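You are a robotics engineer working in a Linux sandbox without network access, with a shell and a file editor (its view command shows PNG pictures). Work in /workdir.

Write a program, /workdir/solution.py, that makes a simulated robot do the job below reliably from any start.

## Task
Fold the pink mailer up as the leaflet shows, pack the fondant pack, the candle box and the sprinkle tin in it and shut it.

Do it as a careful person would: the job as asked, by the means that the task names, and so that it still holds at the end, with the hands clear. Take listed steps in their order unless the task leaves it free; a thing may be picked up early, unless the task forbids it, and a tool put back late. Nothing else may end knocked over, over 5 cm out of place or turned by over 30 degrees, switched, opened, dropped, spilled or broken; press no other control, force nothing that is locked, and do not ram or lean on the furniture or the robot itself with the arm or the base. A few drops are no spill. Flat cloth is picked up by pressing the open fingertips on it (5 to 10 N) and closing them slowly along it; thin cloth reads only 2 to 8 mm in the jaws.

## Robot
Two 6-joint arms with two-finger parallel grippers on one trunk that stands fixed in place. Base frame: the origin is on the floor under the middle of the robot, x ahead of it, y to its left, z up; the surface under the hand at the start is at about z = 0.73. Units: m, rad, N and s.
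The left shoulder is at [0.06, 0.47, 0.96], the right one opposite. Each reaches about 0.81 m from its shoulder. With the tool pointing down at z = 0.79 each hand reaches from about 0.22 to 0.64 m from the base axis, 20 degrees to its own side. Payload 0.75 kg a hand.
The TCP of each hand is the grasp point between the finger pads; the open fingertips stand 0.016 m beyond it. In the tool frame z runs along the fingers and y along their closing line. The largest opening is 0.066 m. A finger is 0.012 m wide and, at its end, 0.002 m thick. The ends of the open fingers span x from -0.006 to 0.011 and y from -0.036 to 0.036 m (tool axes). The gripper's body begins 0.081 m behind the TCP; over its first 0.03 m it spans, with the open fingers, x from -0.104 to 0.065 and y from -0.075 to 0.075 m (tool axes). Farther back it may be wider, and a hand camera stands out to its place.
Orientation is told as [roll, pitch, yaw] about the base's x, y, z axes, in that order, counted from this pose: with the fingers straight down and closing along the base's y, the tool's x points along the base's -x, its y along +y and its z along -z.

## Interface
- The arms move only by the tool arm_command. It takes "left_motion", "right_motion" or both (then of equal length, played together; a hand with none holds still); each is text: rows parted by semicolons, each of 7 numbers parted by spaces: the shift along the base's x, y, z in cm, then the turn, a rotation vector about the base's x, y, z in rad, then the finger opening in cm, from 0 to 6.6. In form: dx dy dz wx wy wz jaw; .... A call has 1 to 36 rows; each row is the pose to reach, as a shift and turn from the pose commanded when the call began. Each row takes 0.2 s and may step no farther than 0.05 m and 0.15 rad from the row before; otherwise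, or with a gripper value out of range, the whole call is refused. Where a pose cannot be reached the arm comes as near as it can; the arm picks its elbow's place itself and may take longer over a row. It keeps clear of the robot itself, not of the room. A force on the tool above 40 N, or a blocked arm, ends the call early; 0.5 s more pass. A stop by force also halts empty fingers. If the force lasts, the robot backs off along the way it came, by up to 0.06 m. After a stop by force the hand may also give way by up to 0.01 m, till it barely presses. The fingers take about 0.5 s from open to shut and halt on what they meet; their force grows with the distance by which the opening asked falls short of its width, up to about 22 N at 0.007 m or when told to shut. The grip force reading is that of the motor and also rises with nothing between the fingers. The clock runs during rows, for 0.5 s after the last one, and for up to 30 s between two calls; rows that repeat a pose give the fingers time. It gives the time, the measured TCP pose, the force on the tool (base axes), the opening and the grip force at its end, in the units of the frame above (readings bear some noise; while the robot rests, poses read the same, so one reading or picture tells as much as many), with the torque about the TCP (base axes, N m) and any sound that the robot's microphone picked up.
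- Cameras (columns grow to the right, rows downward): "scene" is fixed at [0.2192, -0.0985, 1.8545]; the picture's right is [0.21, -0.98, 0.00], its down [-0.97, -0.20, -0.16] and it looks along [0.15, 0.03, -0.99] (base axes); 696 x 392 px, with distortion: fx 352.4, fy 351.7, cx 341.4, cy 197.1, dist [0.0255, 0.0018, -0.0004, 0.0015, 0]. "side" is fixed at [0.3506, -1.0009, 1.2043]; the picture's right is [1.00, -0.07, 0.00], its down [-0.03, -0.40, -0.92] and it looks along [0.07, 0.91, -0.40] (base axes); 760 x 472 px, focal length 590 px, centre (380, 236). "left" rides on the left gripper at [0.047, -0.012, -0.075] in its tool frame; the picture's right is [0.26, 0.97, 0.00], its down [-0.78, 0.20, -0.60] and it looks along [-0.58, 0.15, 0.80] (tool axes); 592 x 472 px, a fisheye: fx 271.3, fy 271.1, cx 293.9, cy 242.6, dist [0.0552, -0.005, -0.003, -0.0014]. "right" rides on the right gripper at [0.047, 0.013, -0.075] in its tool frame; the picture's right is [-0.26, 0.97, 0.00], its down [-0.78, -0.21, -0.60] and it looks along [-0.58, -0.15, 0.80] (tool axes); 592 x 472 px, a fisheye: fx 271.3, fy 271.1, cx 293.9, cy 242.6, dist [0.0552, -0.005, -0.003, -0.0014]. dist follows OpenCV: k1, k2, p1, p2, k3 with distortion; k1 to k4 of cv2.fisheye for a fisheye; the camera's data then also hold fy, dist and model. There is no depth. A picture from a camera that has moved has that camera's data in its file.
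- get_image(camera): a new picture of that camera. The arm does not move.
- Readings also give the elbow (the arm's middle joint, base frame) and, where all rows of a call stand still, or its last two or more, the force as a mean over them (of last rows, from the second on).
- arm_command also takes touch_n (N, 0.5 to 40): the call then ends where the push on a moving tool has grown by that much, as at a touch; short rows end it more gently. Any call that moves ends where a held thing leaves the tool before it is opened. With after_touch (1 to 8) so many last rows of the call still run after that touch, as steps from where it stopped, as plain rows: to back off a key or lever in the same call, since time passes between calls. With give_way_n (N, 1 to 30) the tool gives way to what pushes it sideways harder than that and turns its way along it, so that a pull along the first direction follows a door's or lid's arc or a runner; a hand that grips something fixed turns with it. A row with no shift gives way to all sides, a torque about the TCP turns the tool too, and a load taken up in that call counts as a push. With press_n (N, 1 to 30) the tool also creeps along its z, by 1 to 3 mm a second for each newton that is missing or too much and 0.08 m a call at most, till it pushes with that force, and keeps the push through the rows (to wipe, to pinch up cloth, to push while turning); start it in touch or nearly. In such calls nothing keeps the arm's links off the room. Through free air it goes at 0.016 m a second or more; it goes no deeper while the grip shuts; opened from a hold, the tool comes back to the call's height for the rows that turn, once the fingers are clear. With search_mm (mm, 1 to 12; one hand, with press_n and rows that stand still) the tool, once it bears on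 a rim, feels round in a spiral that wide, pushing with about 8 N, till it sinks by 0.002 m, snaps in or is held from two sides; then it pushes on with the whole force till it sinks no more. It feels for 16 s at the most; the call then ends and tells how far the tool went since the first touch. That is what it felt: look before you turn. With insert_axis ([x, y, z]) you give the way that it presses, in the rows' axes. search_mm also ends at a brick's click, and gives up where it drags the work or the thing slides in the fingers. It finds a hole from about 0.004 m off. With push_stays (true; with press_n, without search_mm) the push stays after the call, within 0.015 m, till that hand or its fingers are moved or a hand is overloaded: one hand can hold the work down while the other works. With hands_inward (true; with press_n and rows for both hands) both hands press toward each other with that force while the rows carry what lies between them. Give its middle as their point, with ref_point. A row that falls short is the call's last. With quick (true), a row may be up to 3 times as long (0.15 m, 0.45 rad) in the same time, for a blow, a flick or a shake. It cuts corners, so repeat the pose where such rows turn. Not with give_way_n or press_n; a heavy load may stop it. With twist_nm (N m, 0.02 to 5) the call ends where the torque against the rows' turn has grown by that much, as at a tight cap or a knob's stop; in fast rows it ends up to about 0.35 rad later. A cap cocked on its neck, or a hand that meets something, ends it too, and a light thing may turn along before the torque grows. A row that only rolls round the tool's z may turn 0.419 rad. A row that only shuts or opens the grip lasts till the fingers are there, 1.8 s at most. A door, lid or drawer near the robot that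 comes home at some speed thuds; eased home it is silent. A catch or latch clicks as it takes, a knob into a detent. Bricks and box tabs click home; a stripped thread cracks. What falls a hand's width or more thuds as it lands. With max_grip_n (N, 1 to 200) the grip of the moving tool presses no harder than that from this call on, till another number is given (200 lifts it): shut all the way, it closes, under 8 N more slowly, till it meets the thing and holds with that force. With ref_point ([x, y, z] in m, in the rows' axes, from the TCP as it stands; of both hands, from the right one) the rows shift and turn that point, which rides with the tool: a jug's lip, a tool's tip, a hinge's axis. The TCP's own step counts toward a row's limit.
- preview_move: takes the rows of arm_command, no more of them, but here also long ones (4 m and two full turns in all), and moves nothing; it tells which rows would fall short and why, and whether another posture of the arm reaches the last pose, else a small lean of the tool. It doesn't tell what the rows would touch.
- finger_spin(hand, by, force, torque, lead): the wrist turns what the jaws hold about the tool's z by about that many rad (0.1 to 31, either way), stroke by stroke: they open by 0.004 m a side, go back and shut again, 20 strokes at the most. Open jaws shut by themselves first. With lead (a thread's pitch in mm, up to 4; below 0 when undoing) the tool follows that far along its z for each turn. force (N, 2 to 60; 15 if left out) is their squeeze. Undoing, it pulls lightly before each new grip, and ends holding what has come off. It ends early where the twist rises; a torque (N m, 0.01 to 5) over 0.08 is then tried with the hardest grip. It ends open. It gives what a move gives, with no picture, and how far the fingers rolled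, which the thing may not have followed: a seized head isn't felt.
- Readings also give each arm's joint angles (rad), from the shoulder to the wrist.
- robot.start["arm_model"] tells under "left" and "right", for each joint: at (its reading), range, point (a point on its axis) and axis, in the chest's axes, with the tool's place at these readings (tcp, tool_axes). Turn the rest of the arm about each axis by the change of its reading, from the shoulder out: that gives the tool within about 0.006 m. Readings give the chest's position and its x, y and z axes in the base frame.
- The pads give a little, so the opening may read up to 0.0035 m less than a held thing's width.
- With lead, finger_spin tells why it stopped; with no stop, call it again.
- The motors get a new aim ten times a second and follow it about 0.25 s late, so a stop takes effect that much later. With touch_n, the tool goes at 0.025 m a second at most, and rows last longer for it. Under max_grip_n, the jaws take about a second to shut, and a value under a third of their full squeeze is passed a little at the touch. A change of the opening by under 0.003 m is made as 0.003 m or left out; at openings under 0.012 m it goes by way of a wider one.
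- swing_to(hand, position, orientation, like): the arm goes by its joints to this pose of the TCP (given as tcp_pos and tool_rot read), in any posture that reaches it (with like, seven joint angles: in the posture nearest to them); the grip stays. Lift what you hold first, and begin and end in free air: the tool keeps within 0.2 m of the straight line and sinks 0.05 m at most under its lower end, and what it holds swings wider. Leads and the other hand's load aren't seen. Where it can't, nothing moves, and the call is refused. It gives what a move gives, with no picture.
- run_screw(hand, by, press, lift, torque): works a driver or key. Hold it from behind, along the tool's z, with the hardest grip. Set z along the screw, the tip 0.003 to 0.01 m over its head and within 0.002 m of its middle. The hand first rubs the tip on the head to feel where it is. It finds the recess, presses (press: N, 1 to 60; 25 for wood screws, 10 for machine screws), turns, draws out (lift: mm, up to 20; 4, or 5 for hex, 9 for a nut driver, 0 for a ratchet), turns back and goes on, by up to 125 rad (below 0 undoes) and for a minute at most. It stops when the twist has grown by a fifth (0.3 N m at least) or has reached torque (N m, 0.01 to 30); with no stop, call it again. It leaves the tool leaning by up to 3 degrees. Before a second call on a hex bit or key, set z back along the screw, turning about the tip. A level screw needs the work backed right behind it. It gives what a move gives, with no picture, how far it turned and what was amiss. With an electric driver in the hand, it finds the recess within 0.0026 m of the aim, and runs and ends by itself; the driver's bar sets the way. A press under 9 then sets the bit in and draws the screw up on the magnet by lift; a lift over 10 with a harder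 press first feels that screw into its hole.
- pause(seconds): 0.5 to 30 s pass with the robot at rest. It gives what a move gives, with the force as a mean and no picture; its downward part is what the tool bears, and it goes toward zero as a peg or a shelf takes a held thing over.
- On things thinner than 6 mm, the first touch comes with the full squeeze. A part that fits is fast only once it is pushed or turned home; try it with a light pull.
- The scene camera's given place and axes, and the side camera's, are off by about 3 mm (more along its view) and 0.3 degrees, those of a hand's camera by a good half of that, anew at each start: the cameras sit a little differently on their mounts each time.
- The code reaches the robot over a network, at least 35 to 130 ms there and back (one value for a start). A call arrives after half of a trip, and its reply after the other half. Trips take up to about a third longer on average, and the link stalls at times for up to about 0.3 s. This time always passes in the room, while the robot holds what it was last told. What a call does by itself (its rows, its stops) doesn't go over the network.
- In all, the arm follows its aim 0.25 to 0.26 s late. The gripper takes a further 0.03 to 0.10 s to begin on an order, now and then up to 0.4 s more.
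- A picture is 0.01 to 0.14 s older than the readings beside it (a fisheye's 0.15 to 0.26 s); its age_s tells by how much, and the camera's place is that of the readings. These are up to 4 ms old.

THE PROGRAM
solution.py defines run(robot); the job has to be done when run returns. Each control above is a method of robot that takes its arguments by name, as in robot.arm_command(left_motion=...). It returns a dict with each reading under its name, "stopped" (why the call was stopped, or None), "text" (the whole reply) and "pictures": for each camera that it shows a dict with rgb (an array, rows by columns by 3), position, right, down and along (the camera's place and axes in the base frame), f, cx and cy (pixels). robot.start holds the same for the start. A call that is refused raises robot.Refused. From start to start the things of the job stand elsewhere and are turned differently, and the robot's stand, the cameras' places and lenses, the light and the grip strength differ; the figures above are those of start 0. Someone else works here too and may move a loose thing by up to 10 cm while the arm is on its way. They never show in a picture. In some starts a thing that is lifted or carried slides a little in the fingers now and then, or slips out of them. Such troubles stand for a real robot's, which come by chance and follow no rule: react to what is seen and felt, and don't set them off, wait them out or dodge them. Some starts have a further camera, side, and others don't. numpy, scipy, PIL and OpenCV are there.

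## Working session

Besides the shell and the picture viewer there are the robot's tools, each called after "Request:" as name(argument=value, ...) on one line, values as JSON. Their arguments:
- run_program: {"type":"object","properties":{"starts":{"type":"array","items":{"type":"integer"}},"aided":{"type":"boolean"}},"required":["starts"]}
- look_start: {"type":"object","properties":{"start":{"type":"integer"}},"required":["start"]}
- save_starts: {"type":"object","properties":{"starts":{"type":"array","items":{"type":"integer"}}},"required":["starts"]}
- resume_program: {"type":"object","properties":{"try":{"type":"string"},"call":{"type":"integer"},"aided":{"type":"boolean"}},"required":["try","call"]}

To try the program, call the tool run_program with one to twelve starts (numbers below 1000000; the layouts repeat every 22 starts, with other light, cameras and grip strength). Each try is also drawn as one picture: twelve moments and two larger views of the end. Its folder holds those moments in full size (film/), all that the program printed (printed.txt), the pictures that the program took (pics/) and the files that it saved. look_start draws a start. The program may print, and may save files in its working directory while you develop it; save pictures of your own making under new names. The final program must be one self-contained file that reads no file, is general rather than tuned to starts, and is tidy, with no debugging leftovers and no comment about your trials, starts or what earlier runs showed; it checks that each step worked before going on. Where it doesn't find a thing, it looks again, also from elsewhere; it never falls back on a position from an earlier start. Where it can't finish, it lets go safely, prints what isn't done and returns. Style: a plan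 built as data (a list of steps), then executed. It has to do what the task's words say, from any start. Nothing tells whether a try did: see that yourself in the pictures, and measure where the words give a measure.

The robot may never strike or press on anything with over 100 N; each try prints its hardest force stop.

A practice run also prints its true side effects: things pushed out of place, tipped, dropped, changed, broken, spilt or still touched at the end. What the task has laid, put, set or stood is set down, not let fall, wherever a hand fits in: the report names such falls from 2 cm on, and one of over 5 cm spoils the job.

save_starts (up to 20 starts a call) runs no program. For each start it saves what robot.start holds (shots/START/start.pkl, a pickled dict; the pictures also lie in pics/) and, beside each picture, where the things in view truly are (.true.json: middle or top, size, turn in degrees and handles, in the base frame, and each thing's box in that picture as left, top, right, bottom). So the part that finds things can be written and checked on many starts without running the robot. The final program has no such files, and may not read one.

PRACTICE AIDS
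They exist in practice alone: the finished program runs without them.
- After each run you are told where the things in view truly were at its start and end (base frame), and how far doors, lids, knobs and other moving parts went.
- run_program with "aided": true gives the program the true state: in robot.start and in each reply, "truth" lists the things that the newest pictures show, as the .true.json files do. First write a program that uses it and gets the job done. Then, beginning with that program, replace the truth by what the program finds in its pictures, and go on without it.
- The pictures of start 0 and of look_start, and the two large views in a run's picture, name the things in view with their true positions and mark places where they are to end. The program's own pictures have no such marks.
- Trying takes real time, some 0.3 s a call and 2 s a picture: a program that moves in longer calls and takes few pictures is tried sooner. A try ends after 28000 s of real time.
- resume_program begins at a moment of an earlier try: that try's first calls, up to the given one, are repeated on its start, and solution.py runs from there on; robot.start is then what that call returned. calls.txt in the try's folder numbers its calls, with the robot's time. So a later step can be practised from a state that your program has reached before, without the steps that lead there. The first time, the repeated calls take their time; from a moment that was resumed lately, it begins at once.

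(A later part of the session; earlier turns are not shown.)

Request:
run_program(starts=[2,3,6,13,16,21], aided=true)

```text
start 2: the program ran to its end; ended at 801 s after 421 calls; force stops 3, the hardest at 59 N; side effects: kit box back is still touched; kit box left back ear is still touched; kit box right side is still touched; picture: runs/052_start2/film.png
truly, at the start (base frame, m): pink mailer middle [0.278, -0.087, 0.731], turned -104.0 degrees; fondant pack middle [0.436, 0.239, 0.746], turned -142.0 degrees; pink mailer inside top [0.282, -0.088, 0.733], turned -104.0 degrees; candle box middle [0.498, 0.173, 0.746], turned -133.0 degrees; sprinkle tin middle [0.375, 0.305, 0.746], turned -137.0 degrees; goods board middle [0.436, 0.239, 0.734], turned -137.0 degrees; pink mailer left back ear middle [0.399, 0.003, 0.731], turned to 0.0 degrees (shut 90.0, open 0.0); pink mailer back wall middle [0.371, -0.111, 0.731], turned to -0.0 degrees (shut 90.0, open 0.0); pink mailer left outer wall middle [0.311, 0.039, 0.731], turned to -0.0 degrees (shut 90.0, open 0.0); pink mailer left wall top middle [0.321, 0.078, 0.731], turned to 0.0 degrees (shut 90.0, open 0.0); pink mailer left lid wing middle [0.489, -0.028, 0.731], turned to 0.0 degrees (shut 90.0, open 0.0); pink mailer lid middle [0.462, -0.134, 0.731], turned to -0.0 degrees (shut 90.0, open 0.0); pink mailer left inner wall middle [0.33, 0.116, 0.731], turned to 0.0 degrees (shut 90.0, open 0.0); pink mailer left front ear middle [0.216, 0.049, 0.731], turned to -0.0 degrees (shut 90.0, open 0.0); pink mailer front wall middle [0.186, -0.063, 0.731], turned to 0.0 degrees (shut 90.0, open 0.0); pink mailer right back ear middle [0.341, -0.223, 0.731], turned to 0.0 degrees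 (shut 90.0, open 0.0)
truly, at the end (base frame, m): pink mailer middle [0.407, -0.281, 0.732], turned -53.0 degrees; fondant pack middle [0.436, 0.239, 0.746], turned -142.0 degrees; pink mailer inside top [0.41, -0.279, 0.733], turned -53.0 degrees; candle box middle [0.498, 0.173, 0.746], turned -133.0 degrees; sprinkle tin middle [0.375, 0.305, 0.746], turned -137.0 degrees; pink mailer left back ear middle [0.383, -0.153, 0.767], turned to -0.0 degrees (shut 90.0, open 0.0); pink mailer right wall top middle [0.461, -0.353, 0.805], turned to 85.5 degrees (shut 90.0, open 0.0); pink mailer right front ear middle [0.435, -0.373, 0.768], turned to 89.6 degrees (shut 90.0, open 0.0); pink mailer right outer wall middle [0.463, -0.355, 0.768], turned to 89.7 degrees (shut 90.0, open 0.0); pink mailer right inner wall middle [0.459, -0.35, 0.769], turned to 94.0 degrees (shut 90.0, open 0.0); pink mailer left lid wing middle [0.387, -0.159, 0.862], turned to 1.1 degrees (shut 90.0, open 0.0); pink mailer right back ear middle [0.488, -0.333, 0.767], turned to 89.5 degrees (shut 90.0, open 0.0); pink mailer left outer wall middle [0.328, -0.178, 0.732], turned to 0.2 degrees (shut 90.0, open 0.0); pink mailer back wall middle [0.454, -0.245, 0.769], turned to 89.3 degrees (shut 90.0, open 0.0); pink mailer right lid wing middle [0.52, -0.332, 0.862], turned to 0.1 degrees (shut 90.0, open 0.0); pink mailer lid middle [0.454, -0.245, 0.862], turned to 0.9 degrees (shut 90.0, open 0.0)
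truly, parts that move: pink mailer left back ear turns from 90 (shut) to 0 (open) degrees: 0 at the start, -6.1 to 5.5 on the way, -0 at the end; pink mailer back wall turns from 90 (shut) to 0 (open) degrees: -0 at the start, -0 to 138.7 on the way, 89.3 at the end; pink mailer left outer wall turns from 90 (shut) to 0 (open) degrees: -0 at the start, -0.2 to 0.4 on the way, 0.2 at the end; pink mailer left wall top turns from 90 (shut) to 0 (open) degrees: 0 at the start, -0.3 to 0.5 on the way, 0.4 at the end; pink mailer left lid wing turns from 90 (shut) to 0 (open) degrees: 0 at the start, -2.4 to 1.2 on the way, 1.1 at the end; pink mailer lid turns from 90 (shut) to 0 (open) degrees: -0 at the start, -0.1 to 9.1 on the way, 0.9 at the end; pink mailer left inner wall turns from 90 (shut) to 0 (open) degrees: 0 at the start, 0 to 0.4 on the way, 0.1 at the end; pink mailer left front ear turns from 90 (shut) to 0 (open) degrees: -0 at the start, -15.9 to 0.7 on the way, -3.1 at the end
lift the front wall: the front crease is at only 10 degrees
roll the right wall over: the tabs of the right wall did not click home
roll the right wall over: the right arm stopped short (stopped in row 10 (right hand): the force on the tool passed its limit at 50 N (the readings are from after the stop); the commanded pose is now the measured one)
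roll the right wall over: the tabs of the right wall did not click home
roll the right wall over: the tabs of the right wall did not click home
roll the right wall over: the right arm stopped short (stopped in row 10 (right hand): the force on the tool passed its limit at 52 N (the readings are from after the stop); the commanded pose is now the measured one)
roll the right wall over: the tabs of the right wall did not click home

start 3: the program ran to its end; ended at 458 s after 250 calls; force stops 0; side effects: kit box left inner is still touched; picture: runs/052_start3/film.png
truly, at the start (base frame, m): pink mailer middle [0.361, -0.303, 0.731], turned -83.0 degrees; fondant pack middle [0.397, 0.067, 0.746], turned -99.0 degrees; pink mailer inside top [0.364, -0.303, 0.733], turned -83.0 degrees; candle box middle [0.486, 0.06, 0.746], turned -90.0 degrees; sprinkle tin middle [0.307, 0.074, 0.746], turned -94.0 degrees; pink mailer right outer wall middle [0.377, -0.432, 0.731], turned to -0.0 degrees (shut 90.0, open 0.0); pink mailer front wall middle [0.266, -0.316, 0.731], turned to 0.0 degrees (shut 90.0, open 0.0); pink mailer right front ear middle [0.282, -0.431, 0.731], turned to -0.0 degrees (shut 90.0, open 0.0); pink mailer back wall middle [0.455, -0.291, 0.731], turned to -0.0 degrees (shut 90.0, open 0.0); pink mailer right back ear middle [0.469, -0.407, 0.731], turned to 0.0 degrees (shut 90.0, open 0.0); pink mailer right wall top middle [0.382, -0.472, 0.731], turned to 0.0 degrees (shut 90.0, open 0.0); pink mailer right inner wall middle [0.387, -0.511, 0.731], turned to 0.0 degrees (shut 90.0, open 0.0); pink mailer left outer wall middle [0.344, -0.174, 0.731], turned to -0.0 degrees (shut 90.0, open 0.0); pink mailer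 left front ear middle [0.252, -0.2, 0.731], turned to -0.0 degrees (shut 90.0, open 0.0); pink mailer left back ear middle [0.439, -0.176, 0.731], turned to 0.0 degrees (shut 90.0, open 0.0); pink mailer right lid wing middle [0.562, -0.388, 0.731], turned to 0.0 degrees (shut 90.0, open 0.0)
truly, at the end (base frame, m): pink mailer middle [0.402, -0.28, 0.732], turned -89.0 degrees; fondant pack middle [0.397, 0.067, 0.746], turned -99.0 degrees; pink mailer inside top [0.406, -0.279, 0.733], turned -89.0 degrees; candle box middle [0.486, 0.06, 0.746], turned -90.0 degrees; sprinkle tin middle [0.307, 0.074, 0.746], turned -94.0 degrees; pink mailer left inner wall middle [0.398, -0.07, 0.731], turned to 0.1 degrees (shut 90.0, open 0.0); pink mailer left wall top middle [0.399, -0.11, 0.731], turned to -0.1 degrees (shut 90.0, open 0.0); pink mailer left outer wall middle [0.399, -0.15, 0.731], turned to -0.0 degrees (shut 90.0, open 0.0); pink mailer left front ear middle [0.336, -0.164, 0.766], turned to -3.4 degrees (shut 90.0, open 0.0); pink mailer front wall middle [0.34, -0.281, 0.768], turned to 85.1 degrees (shut 90.0, open 0.0); pink mailer left back ear middle [0.469, -0.162, 0.765], turned to -0.8 degrees (shut 90.0, open 0.0); goods board middle [0.397, 0.067, 0.734], turned -94.0 degrees; pink mailer left lid wing middle [0.496, -0.168, 0.856], turned to -1.0 degrees (shut 90.0, open 0.0); pink mailer right front ear middle [0.34, -0.397, 0.766], turned to -3.4 degrees (shut 90.0, open 0.0); pink mailer lid middle [0.498, -0.278, 0.857], turned to 0.3 degrees (shut 90.0, open 0.0); pink mailer back wall middle [0.471, -0.278, 0.767], turned to 73.2 degrees (shut 90.0, open 0.0)
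truly, parts that move: pink mailer right outer wall turns from 90 (shut) to 0 (open) degrees: -0 at the start, -0 to 0.2 on the way, 0 at the end; pink mailer front wall turns from 90 (shut) to 0 (open) degrees: 0 at the start, 0 to 143.7 on the way, 85.1 at the end; pink mailer right front ear turns from 90 (shut) to 0 (open) degrees: -0 at the start, -15.3 to -0 on the way, -3.4 at the end; pink mailer back wall turns from 90 (shut) to 0 (open) degrees: -0 at the start, -0 to 138.2 on the way, 73.2 at the end; pink mailer right back ear turns from 90 (shut) to 0 (open) degrees: 0 at the start, -0.9 to 0 on the way, -0.8 at the end; pink mailer right wall top turns from 90 (shut) to 0 (open) degrees: 0 at the start, 0 to 0 on the way, 0 at the end; pink mailer right inner wall turns from 90 (shut) to 0 (open) degrees: 0 at the start, 0 to 0 on the way, 0 at the end; pink mailer left outer wall turns from 90 (shut) to 0 (open) degrees: -0 at the start, -0.1 to -0 on the way, -0 at the end
lift the front wall: the front crease is at only 11 degrees
fold the front wall up: the front crease is at only 73 degrees
fold the front wall up: the front crease is at only 73 degrees
fold the front wall up: the front crease is at only 73 degrees
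fold the front wall up: the front crease is at only 73 degrees
fold the front wall up: the front crease is at only 73 degrees
fold the front wall up: the front crease is at only 73 degrees

start 6: the program ran to its end; ended at 1237 s after 585 calls; force stops 0; side effects: kit box right roll is still touched; picture: runs/052_start6/film.png
truly, at the start (base frame, m): pink mailer middle [0.339, -0.312, 0.731], turned -89.0 degrees; fondant pack middle [0.538, 0.056, 0.746], turned 172.0 degrees; pink mailer inside top [0.343, -0.312, 0.733], turned -89.0 degrees; candle box middle [0.534, -0.034, 0.746], turned -179.0 degrees; sprinkle tin middle [0.542, 0.146, 0.746], turned 177.0 degrees; pink mailer back wall middle [0.435, -0.311, 0.731], turned to -0.0 degrees (shut 90.0, open 0.0); pink mailer right back ear middle [0.435, -0.427, 0.731], turned to 0.0 degrees (shut 90.0, open 0.0); pink mailer right outer wall middle [0.342, -0.442, 0.731], turned to -0.0 degrees (shut 90.0, open 0.0); pink mailer lid middle [0.529, -0.309, 0.731], turned to -0.0 degrees (shut 90.0, open 0.0); pink mailer left inner wall middle [0.336, -0.103, 0.731], turned to 0.0 degrees (shut 90.0, open 0.0); pink mailer right lid wing middle [0.53, -0.418, 0.731], turned to 0.0 degrees (shut 90.0, open 0.0); pink mailer left back ear middle [0.431, -0.194, 0.731], turned to 0.0 degrees (shut 90.0, open 0.0); pink mailer right wall top middle [0.342, -0.482, 0.731], turned to 0.0 degrees (shut 90.0, open 0.0); pink mailer front wall middle [0.244, -0.314, 0.731], turned to 0.0 degrees (shut 90.0, open 0.0); pink mailer left wall top middle [0.336, -0.142, 0.731], turned to 0.0 degrees (shut 90.0, open 0.0); pink mailer left outer wall middle [0.337, -0.182, 0.731], turned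 to -0.0 degrees (shut 90.0, open 0.0)
truly, at the end (base frame, m): pink mailer middle [0.332, -0.176, 0.731], turned -97.0 degrees; fondant pack middle [0.339, -0.208, 0.741], turned 173.0 degrees; pink mailer inside top [0.335, -0.177, 0.733], turned -97.0 degrees; candle box middle [0.342, -0.148, 0.741], turned 172.0 degrees; sprinkle tin middle [0.351, -0.178, 0.758], turned 167.0 degrees; pink mailer right wall top middle [0.32, -0.266, 0.804], turned to 94.8 degrees (shut 90.0, open 0.0); pink mailer right outer wall middle [0.32, -0.269, 0.768], turned to 89.6 degrees (shut 90.0, open 0.0); pink mailer right inner wall middle [0.321, -0.262, 0.768], turned to 84.9 degrees (shut 90.0, open 0.0); pink mailer right front ear middle [0.288, -0.262, 0.767], turned to 89.5 degrees (shut 90.0, open 0.0); pink mailer right back ear middle [0.353, -0.27, 0.767], turned to 89.5 degrees (shut 90.0, open 0.0); pink mailer right lid wing middle [0.38, -0.293, 0.862], turned to 0.0 degrees (shut 90.0, open 0.0); pink mailer left wall top middle [0.343, -0.087, 0.805], turned to 80.7 degrees (shut 90.0, open 0.0); pink mailer left lid wing middle [0.376, -0.105, 0.863], turned to 102.5 degrees (shut 90.0, open 0.0); pink mailer front wall middle [0.273, -0.169, 0.768], turned to 89.5 degrees (shut 90.0, open 0.0); pink mailer left outer wall middle [0.343, -0.084, 0.768], turned to 89.7 degrees (shut 90.0, open 0.0); pink mailer left back ear middle [0.375, -0.091, 0.767], turned to 89.5 degrees (shut 90.0, open 0.0)
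truly, parts that move: pink mailer back wall turns from 90 (shut) to 0 (open) degrees: -0 at the start, -0 to 137.8 on the way, 89.2 at the end; pink mailer right back ear turns from 90 (shut) to 0 (open) degrees: 0 at the start, -1 to 156.1 on the way, 89.5 at the end; pink mailer right outer wall turns from 90 (shut) to 0 (open) degrees: -0 at the start, -0 to 90.4 on the way, 89.6 at the end; pink mailer lid turns from 90 (shut) to 0 (open) degrees: -0 at the start, -3.3 to 7.9 on the way, -3 at the end; pink mailer left inner wall turns from 90 (shut) to 0 (open) degrees: 0 at the start, 0 to 110.7 on the way, 98.7 at the end; pink mailer right lid wing turns from 90 (shut) to 0 (open) degrees: 0 at the start, 0 to 0 on the way, 0 at the end; pink mailer left back ear turns from 90 (shut) to 0 (open) degrees: 0 at the start, -4.7 to 157.8 on the way, 89.5 at the end; pink mailer right wall top turns from 90 (shut) to 0 (open) degrees: 0 at the start, -1.2 to 95 on the way, 94.8 at the end
lift the front wall: the front crease is at only 13 degrees
fold the left back ear in: the left back ear crease is at only 71 degrees
fold the left wing: the left wing crease is at only 71 degrees
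fold the left wing: the left wing crease is at only 71 degrees
fold the left wing: the left wing crease is at only 68 degrees
fold the left wing: the left wing crease is at only 70 degrees
fold the left wing: the left wing crease is at only 71 degrees

start 13: the program ran to its end; ended at 861 s after 449 calls; force stops 1, the hardest at 40 N; side effects: none; picture: runs/052_start13/film.png
truly, at the start (base frame, m): pink mailer middle [0.347, -0.303, 0.731], turned -79.0 degrees; fondant pack middle [0.486, 0.041, 0.746], turned -162.0 degrees; pink mailer inside top [0.351, -0.302, 0.733], turned -79.0 degrees; candle box middle [0.521, -0.042, 0.746], turned -153.0 degrees; sprinkle tin middle [0.451, 0.124, 0.746], turned -157.0 degrees; pink mailer right back ear middle [0.462, -0.398, 0.731], turned to 0.0 degrees (shut 90.0, open 0.0); pink mailer right outer wall middle [0.373, -0.43, 0.731], turned to -0.0 degrees (shut 90.0, open 0.0); pink mailer right wall top middle [0.38, -0.469, 0.731], turned to 0.0 degrees (shut 90.0, open 0.0); pink mailer back wall middle [0.441, -0.284, 0.731], turned to -0.0 degrees (shut 90.0, open 0.0); pink mailer right inner wall middle [0.388, -0.508, 0.731], turned to 0.0 degrees (shut 90.0, open 0.0); pink mailer right lid wing middle [0.554, -0.372, 0.731], turned to 0.0 degrees (shut 90.0, open 0.0); pink mailer left inner wall middle [0.305, -0.098, 0.731], turned to 0.0 degrees (shut 90.0, open 0.0); pink mailer right front ear middle [0.278, -0.436, 0.731], turned to -0.0 degrees (shut 90.0, open 0.0); pink mailer lid middle [0.533, -0.265, 0.731], turned to -0.0 degrees (shut 90.0, open 0.0); pink mailer left wall top middle [0.313, -0.136, 0.731], turned to 0.0 degrees (shut 90.0, open 0.0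); pink mailer front wall middle [0.254, -0.322, 0.731], turned to 0.0 degrees (shut 90.0, open 0.0)
truly, at the end (base frame, m): pink mailer middle [0.335, -0.103, 0.732], turned -169.0 degrees; fondant pack middle [0.486, 0.041, 0.746], turned -162.0 degrees; pink mailer inside top [0.335, -0.107, 0.733], turned -169.0 degrees; candle box middle [0.521, -0.042, 0.746], turned -153.0 degrees; sprinkle tin middle [0.451, 0.124, 0.746], turned -157.0 degrees; pink mailer front wall middle [0.323, -0.044, 0.768], turned to 89.4 degrees (shut 90.0, open 0.0); pink mailer left wall top middle [0.423, -0.086, 0.805], turned to 80.7 degrees (shut 90.0, open 0.0); pink mailer lid middle [0.345, -0.161, 0.862], turned to 0.3 degrees (shut 90.0, open 0.0); pink mailer left front ear middle [0.417, -0.054, 0.767], turned to 89.5 degrees (shut 90.0, open 0.0); pink mailer left inner wall middle [0.419, -0.087, 0.77], turned to 98.7 degrees (shut 90.0, open 0.0); pink mailer tuck flap middle [0.345, -0.16, 0.952], turned to 0.8 degrees (shut 90.0, open 0.0); pink mailer left outer wall middle [0.426, -0.085, 0.768], turned to 89.7 degrees (shut 90.0, open 0.0); pink mailer right wall top middle [0.246, -0.12, 0.804], turned to 94.9 degrees (shut 90.0, open 0.0); pink mailer left lid wing middle [0.453, -0.14, 0.862], turned to 1.3 degrees (shut 90.0, open 0.0); pink mailer right front ear middle [0.24, -0.087, 0.767], turned to 89.5 degrees (shut 90.0, open 0.0); pink mailer back wall middle [0.346, -0.161, 0.768], turned to 89.9 degrees (shut 90.0, open 0.0)
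truly, parts that move: pink mailer right back ear turns from 90 (shut) to 0 (open) degrees: 0 at the start, -1 to 151.6 on the way, 89.5 at the end; pink mailer right outer wall turns from 90 (shut) to 0 (open) degrees: -0 at the start, -0 to 90.4 on the way, 89.6 at the end; pink mailer right wall top turns from 90 (shut) to 0 (open) degrees: 0 at the start, -1.3 to 94.9 on the way, 94.9 at the end; pink mailer back wall turns from 90 (shut) to 0 (open) degrees: -0 at the start, -0 to 137.4 on the way, 89.9 at the end; pink mailer right inner wall turns from 90 (shut) to 0 (open) degrees: 0 at the start, 0 to 110.2 on the way, 84.6 at the end; pink mailer right lid wing turns from 90 (shut) to 0 (open) degrees: 0 at the start, 0 to 0 on the way, 0 at the end; pink mailer left inner wall turns from 90 (shut) to 0 (open) degrees: 0 at the start, 0 to 109.2 on the way, 98.7 at the end; pink mailer right front ear turns from 90 (shut) to 0 (open) degrees: -0 at the start, -11.8 to 157.1 on the way, 89.5 at the end
lift the front wall: the front crease is at only 3 degrees
roll the right wall over: the right arm stopped short (stopped in row 6 (right hand): the force on the tool passed its limit at 40 N (the readings are from after the stop); the commanded pose is now the measured one)
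pack the fondant pack: the left arm stopped short (out of reach)
pack the fondant pack: the right arm stopped short (out of reach)
pack the fondant pack: it found no way there; nothing moved
pack the fondant pack: it found no way there; nothing moved
pack the fondant pack: it found no way there; nothing moved
pack the fondant pack: it found no way there; nothing moved
pack the fondant pack: it found no way there; nothing moved

start 16: the program ran to its end; ended at 133 s after 112 calls; force stops 0; side effects: none; picture: runs/052_start16/film.png
truly, at the start (base frame, m): pink mailer middle [0.35, -0.341, 0.731], turned -96.0 degrees; fondant pack middle [0.426, 0.08, 0.746], turned -63.0 degrees; pink mailer inside top [0.354, -0.342, 0.733], turned -96.0 degrees; candle box middle [0.503, 0.128, 0.746], turned -54.0 degrees; sprinkle tin middle [0.35, 0.033, 0.746], turned -58.0 degrees; pink mailer back wall middle [0.445, -0.352, 0.731], turned to -0.0 degrees (shut 90.0, open 0.0); pink mailer lid middle [0.538, -0.362, 0.731], turned to -0.0 degrees (shut 90.0, open 0.0); pink mailer right back ear middle [0.431, -0.467, 0.731], turned to 0.0 degrees (shut 90.0, open 0.0); pink mailer left back ear middle [0.456, -0.236, 0.731], turned to 0.0 degrees (shut 90.0, open 0.0); pink mailer right lid wing middle [0.526, -0.471, 0.731], turned to 0.0 degrees (shut 90.0, open 0.0); pink mailer left lid wing middle [0.55, -0.253, 0.731], turned to 0.0 degrees (shut 90.0, open 0.0); pink mailer right outer wall middle [0.336, -0.471, 0.731], turned to -0.0 degrees (shut 90.0, open 0.0); pink mailer left outer wall middle [0.364, -0.212, 0.731], turned to -0.0 degrees (shut 90.0, open 0.0); pink mailer tuck flap middle [0.628, -0.372, 0.731], turned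 to -0.0 degrees (shut 90.0, open 0.0); pink mailer right wall top middle [0.331, -0.51, 0.731], turned to 0.0 degrees (shut 90.0, open 0.0); pink mailer front wall middle [0.255, -0.331, 0.731], turned to 0.0 degrees (shut 90.0, open 0.0)
truly, at the end (base frame, m): pink mailer middle [0.341, -0.329, 0.732], turned -95.0 degrees; fondant pack middle [0.426, 0.08, 0.746], turned -63.0 degrees; pink mailer inside top [0.345, -0.329, 0.733], turned -95.0 degrees; candle box middle [0.503, 0.128, 0.746], turned -54.0 degrees; sprinkle tin middle [0.35, 0.033, 0.746], turned -58.0 degrees; pink mailer right wall top middle [0.327, -0.498, 0.731], turned to 0.0 degrees (shut 90.0, open 0.0); pink mailer right front ear middle [0.238, -0.438, 0.732], turned to 0.0 degrees (shut 90.0, open 0.0); pink mailer right inner wall middle [0.324, -0.537, 0.732], turned to 0.0 degrees (shut 90.0, open 0.0); pink mailer right outer wall middle [0.33, -0.459, 0.731], turned to -0.0 degrees (shut 90.0, open 0.0); pink mailer right back ear middle [0.425, -0.452, 0.732], turned to 0.0 degrees (shut 90.0, open 0.0); pink mailer front wall middle [0.246, -0.321, 0.732], turned to 0.0 degrees (shut 90.0, open 0.0); goods board middle [0.426, 0.08, 0.734], turned -58.0 degrees; pink mailer back wall middle [0.436, -0.337, 0.732], turned to -0.0 degrees (shut 90.0, open 0.0); pink mailer right lid wing middle [0.521, -0.453, 0.732], turned to 0.0 degrees (shut 90.0, open 0.0); pink mailer left front ear middle [0.256, -0.205, 0.732], turned to -0.0 degrees (shut 90.0, open 0.0); pink mailer lid middle [0.53, -0.344, 0.731], turned to -0.0 degrees (shut 90.0, open 0.0)
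truly, parts that move: pink mailer back wall turns from 90 (shut) to 0 (open) degrees: -0 at the start, -0 to -0 on the way, -0 at the end; pink mailer lid turns from 90 (shut) to 0 (open) degrees: -0 at the start, -0 to -0 on the way, -0 at the end; pink mailer right back ear turns from 90 (shut) to 0 (open) degrees: 0 at the start, 0 to 0 on the way, 0 at the end; pink mailer left back ear turns from 90 (shut) to 0 (open) degrees: 0 at the start, 0 to 0 on the way, 0 at the end; pink mailer right lid wing turns from 90 (shut) to 0 (open) degrees: 0 at the start, 0 to 0 on the way, 0 at the end; pink mailer left lid wing turns from 90 (shut) to 0 (open) degrees: 0 at the start, 0 to 0 on the way, 0 at the end; pink mailer right outer wall turns from 90 (shut) to 0 (open) degrees: -0 at the start, -0 to -0 on the way, -0 at the end; pink mailer left outer wall turns from 90 (shut) to 0 (open) degrees: -0 at the start, -0 to -0 on the way, -0 at the end
lift the back wall: the left arm stopped short (out of reach)
lift the back wall: the left arm stopped short (out of reach)
lift the back wall: the left arm stopped short (out of reach)
lift the back wall: the left arm stopped short (out of reach)
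lift the back wall: the left arm stopped short (out of reach)
lift the back wall: the left arm stopped short (out of reach)
lift the back wall: the left arm stopped short (out of reach)

start 21: the program ran to its end; ended at 768 s after 412 calls; force stops 1, the hardest at 40 N; side effects: kit box right back ear is still touched; kit box right inner is still touched; picture: runs/052_start21/film.png
truly, at the start (base frame, m): pink mailer middle [0.305, -0.291, 0.731], turned -90.0 degrees; fondant pack middle [0.479, 0.157, 0.746], turned -37.0 degrees; pink mailer inside top [0.309, -0.291, 0.733], turned -90.0 degrees; candle box middle [0.527, 0.233, 0.746], turned -28.0 degrees; sprinkle tin middle [0.431, 0.081, 0.746], turned -32.0 degrees; goods board middle [0.479, 0.157, 0.734], turned -32.0 degrees; pink mailer left inner wall middle [0.306, -0.082, 0.731], turned to 0.0 degrees (shut 90.0, open 0.0); pink mailer left wall top middle [0.306, -0.121, 0.731], turned to 0.0 degrees (shut 90.0, open 0.0); pink mailer left back ear middle [0.4, -0.175, 0.731], turned to 0.0 degrees (shut 90.0, open 0.0); pink mailer left outer wall middle [0.305, -0.161, 0.731], turned to -0.0 degrees (shut 90.0, open 0.0); pink mailer back wall middle [0.401, -0.291, 0.731], turned to -0.0 degrees (shut 90.0, open 0.0); pink mailer left lid wing middle [0.495, -0.182, 0.731], turned to 0.0 degrees (shut 90.0, open 0.0); pink mailer lid middle [0.495, -0.291, 0.731], turned to -0.0 degrees (shut 90.0, open 0.0); pink mailer left front ear middle [0.211, -0.174, 0.731], turned to -0.0 degrees (shut 90.0, open 0.0); pink mailer front wall middle [0.21, -0.291, 0.731], turned to 0.0 degrees (shut 90.0, open 0.0); pink mailer right back ear middle [0.399, -0.408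, 0.731], turned to 0.0 degrees (shut 90.0, open 0.0)
truly, at the end (base frame, m): pink mailer middle [0.333, -0.563, 0.832], turned 131.0 degrees; fondant pack middle [0.479, 0.157, 0.746], turned -37.0 degrees; pink mailer inside top [0.331, -0.566, 0.834], turned 131.0 degrees; candle box middle [0.527, 0.233, 0.746], turned -28.0 degrees; sprinkle tin middle [0.431, 0.081, 0.746], turned -32.0 degrees; pink mailer right wall top middle [0.25, -0.464, 0.934], turned to -1.2 degrees (shut 90.0, open 0.0); pink mailer right outer wall middle [0.265, -0.482, 0.902], turned to 29.0 degrees (shut 90.0, open 0.0); pink mailer right inner wall middle [0.241, -0.452, 0.97], turned to 16.8 degrees (shut 90.0, open 0.0); pink mailer right front ear middle [0.327, -0.484, 0.906], turned to 91.1 degrees (shut 90.0, open 0.0); pink mailer right back ear middle [0.249, -0.547, 0.915], turned to 77.2 degrees (shut 90.0, open 0.0); pink mailer right lid wing middle [0.207, -0.606, 0.984], turned to 0.0 degrees (shut 90.0, open 0.0); pink mailer front wall middle [0.396, -0.526, 0.86], turned to 71.9 degrees (shut 90.0, open 0.0); pink mailer back wall middle [0.285, -0.624, 0.864], turned to 57.6 degrees (shut 90.0, open 0.0); pink mailer lid middle [0.272, -0.681, 0.938], turned to -0.3 degrees (shut 90.0, open 0.0); pink mailer tuck flap middle [0.26, -0.735, 1.009], turned to 0.8 degrees (shut 90.0, open 0.0); pink mailer left front ear middle [0.465, -0.605, 0.81], turned to 0.2 degrees (shut 90.0, open 0.0)
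truly, parts that move: pink mailer left inner wall turns from 90 (shut) to 0 (open) degrees: 0 at the start, 0 to 0.7 on the way, 0.6 at the end; pink mailer left wall top turns from 90 (shut) to 0 (open) degrees: 0 at the start, -1.7 to 0.4 on the way, -0.7 at the end; pink mailer left back ear turns from 90 (shut) to 0 (open) degrees: 0 at the start, -4.6 to 6.1 on the way, -1.4 at the end; pink mailer left outer wall turns from 90 (shut) to 0 (open) degrees: -0 at the start, -0.4 to 1.6 on the way, 0 at the end; pink mailer back wall turns from 90 (shut) to 0 (open) degrees: -0 at the start, -0 to 137.8 on the way, 57.6 at the end; pink mailer left lid wing turns from 90 (shut) to 0 (open) degrees: 0 at the start, -1.3 to 1.3 on the way, 1.3 at the end; pink mailer lid turns from 90 (shut) to 0 (open) degrees: -0 at the start, -0.8 to 8.2 on the way, -0.3 at the end; pink mailer left front ear turns from 90 (shut) to 0 (open) degrees: -0 at the start, -12.6 to 0.2 on the way, 0.2 at the end
lift the front wall: the front crease is at only 7 degrees
bend the top of the right wall: the top of the right wall is not bent
roll the right wall over: the tabs of the right wall did not click home
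roll the right wall over: the right arm stopped short (stopped in row 11 (right hand): the force on the tool passed its limit at 40 N (the readings are from after the stop); the commanded pose is now the measured one)
roll the right wall over: the mailer is not to be seen
roll the right wall over: the mailer has been moved
roll the right wall over: the mailer has been moved
roll the right wall over: the mailer is not to be seen
roll the right wall over: the mailer is not to be seen
```

```bash
cd /workdir && ls && wc -l src/*.py && cat build.sh e.py sm.py
```

```text
__pycache__
an1.py
an2.py
an3.py
build.sh
build0.sh
build1.sh
c1.py
c2.py
c3.py
c4.py
c5.py
camlib.py
chk.py
crop.py
e.py
feas.py
film.py
fit0.py
g1.py
g2.py
kin.py
last.sh
lay.py
lib0.py
lib1.py
lib2.py
log.txt
mock.py
model.py
mont.py
o2.py
o3.py
o4.py
o_b.txt
o_f.txt
o_q1.txt
o_q2.txt
off.py
opt.py
opt_ear.py
ov.py
pics
pk.py
rec.pkl
runs
shots
sm.py
solution.py
src
src_ctx6
start0
t1.py
t2.py
t3.py
top.py
v
  114 src/dev.py
  234 src/p1.py
  265 src/p2.py
  257 src/p3.py
  701 src/p4.py
  147 src/p5.py
 1718 total
cd /workdir; cat src/p1.py src/p2.py src/p3.py src/p4.py src/p5.py src/dev.py e.py > solution.py; python3 -m py_compile solution.py
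STATE = None
def script(j):
    j.boss.most = 7
    log('undone', [s.name for s in j.boss.carry_out(PLAN)]); j.withdraw(); j.truth(('side', 'scene'))
"""compact summary of runs: sm.py PREFIX [first step [last]]"""
import sys,glob,re
lo=int(sys.argv[2]) if len(sys.argv)>2 else 0; hi=int(sys.argv[3]) if len(sys.argv)>3 else 99
for d in sorted(glob.glob('/workdir/runs/%s*'%sys.argv[1])):
    print('#',d.split('/')[-1]); k=0; out=[]
    for l in open(d+'/log.txt'):
        m=re.match(r'== s(\d+) t=(\d+) (\d+)?',l)
        if m:
            k=int(m[3]) if m[3] else k
            if lo<=k<=hi: out.append('\n%s s%s:'%(m[3] or 'end',m[1]))
        elif lo<=k<=hi: out.append(re.sub(r'\s+',' ',l).replace('TRUE@wait','W').replace('TRUE@probe','P').replace('TRUE','T').replace('measure','m').replace('array','').replace('.,',',').replace('. ',' ').replace('0.','.').strip()+';')
    print(' '.join(out).strip())
```

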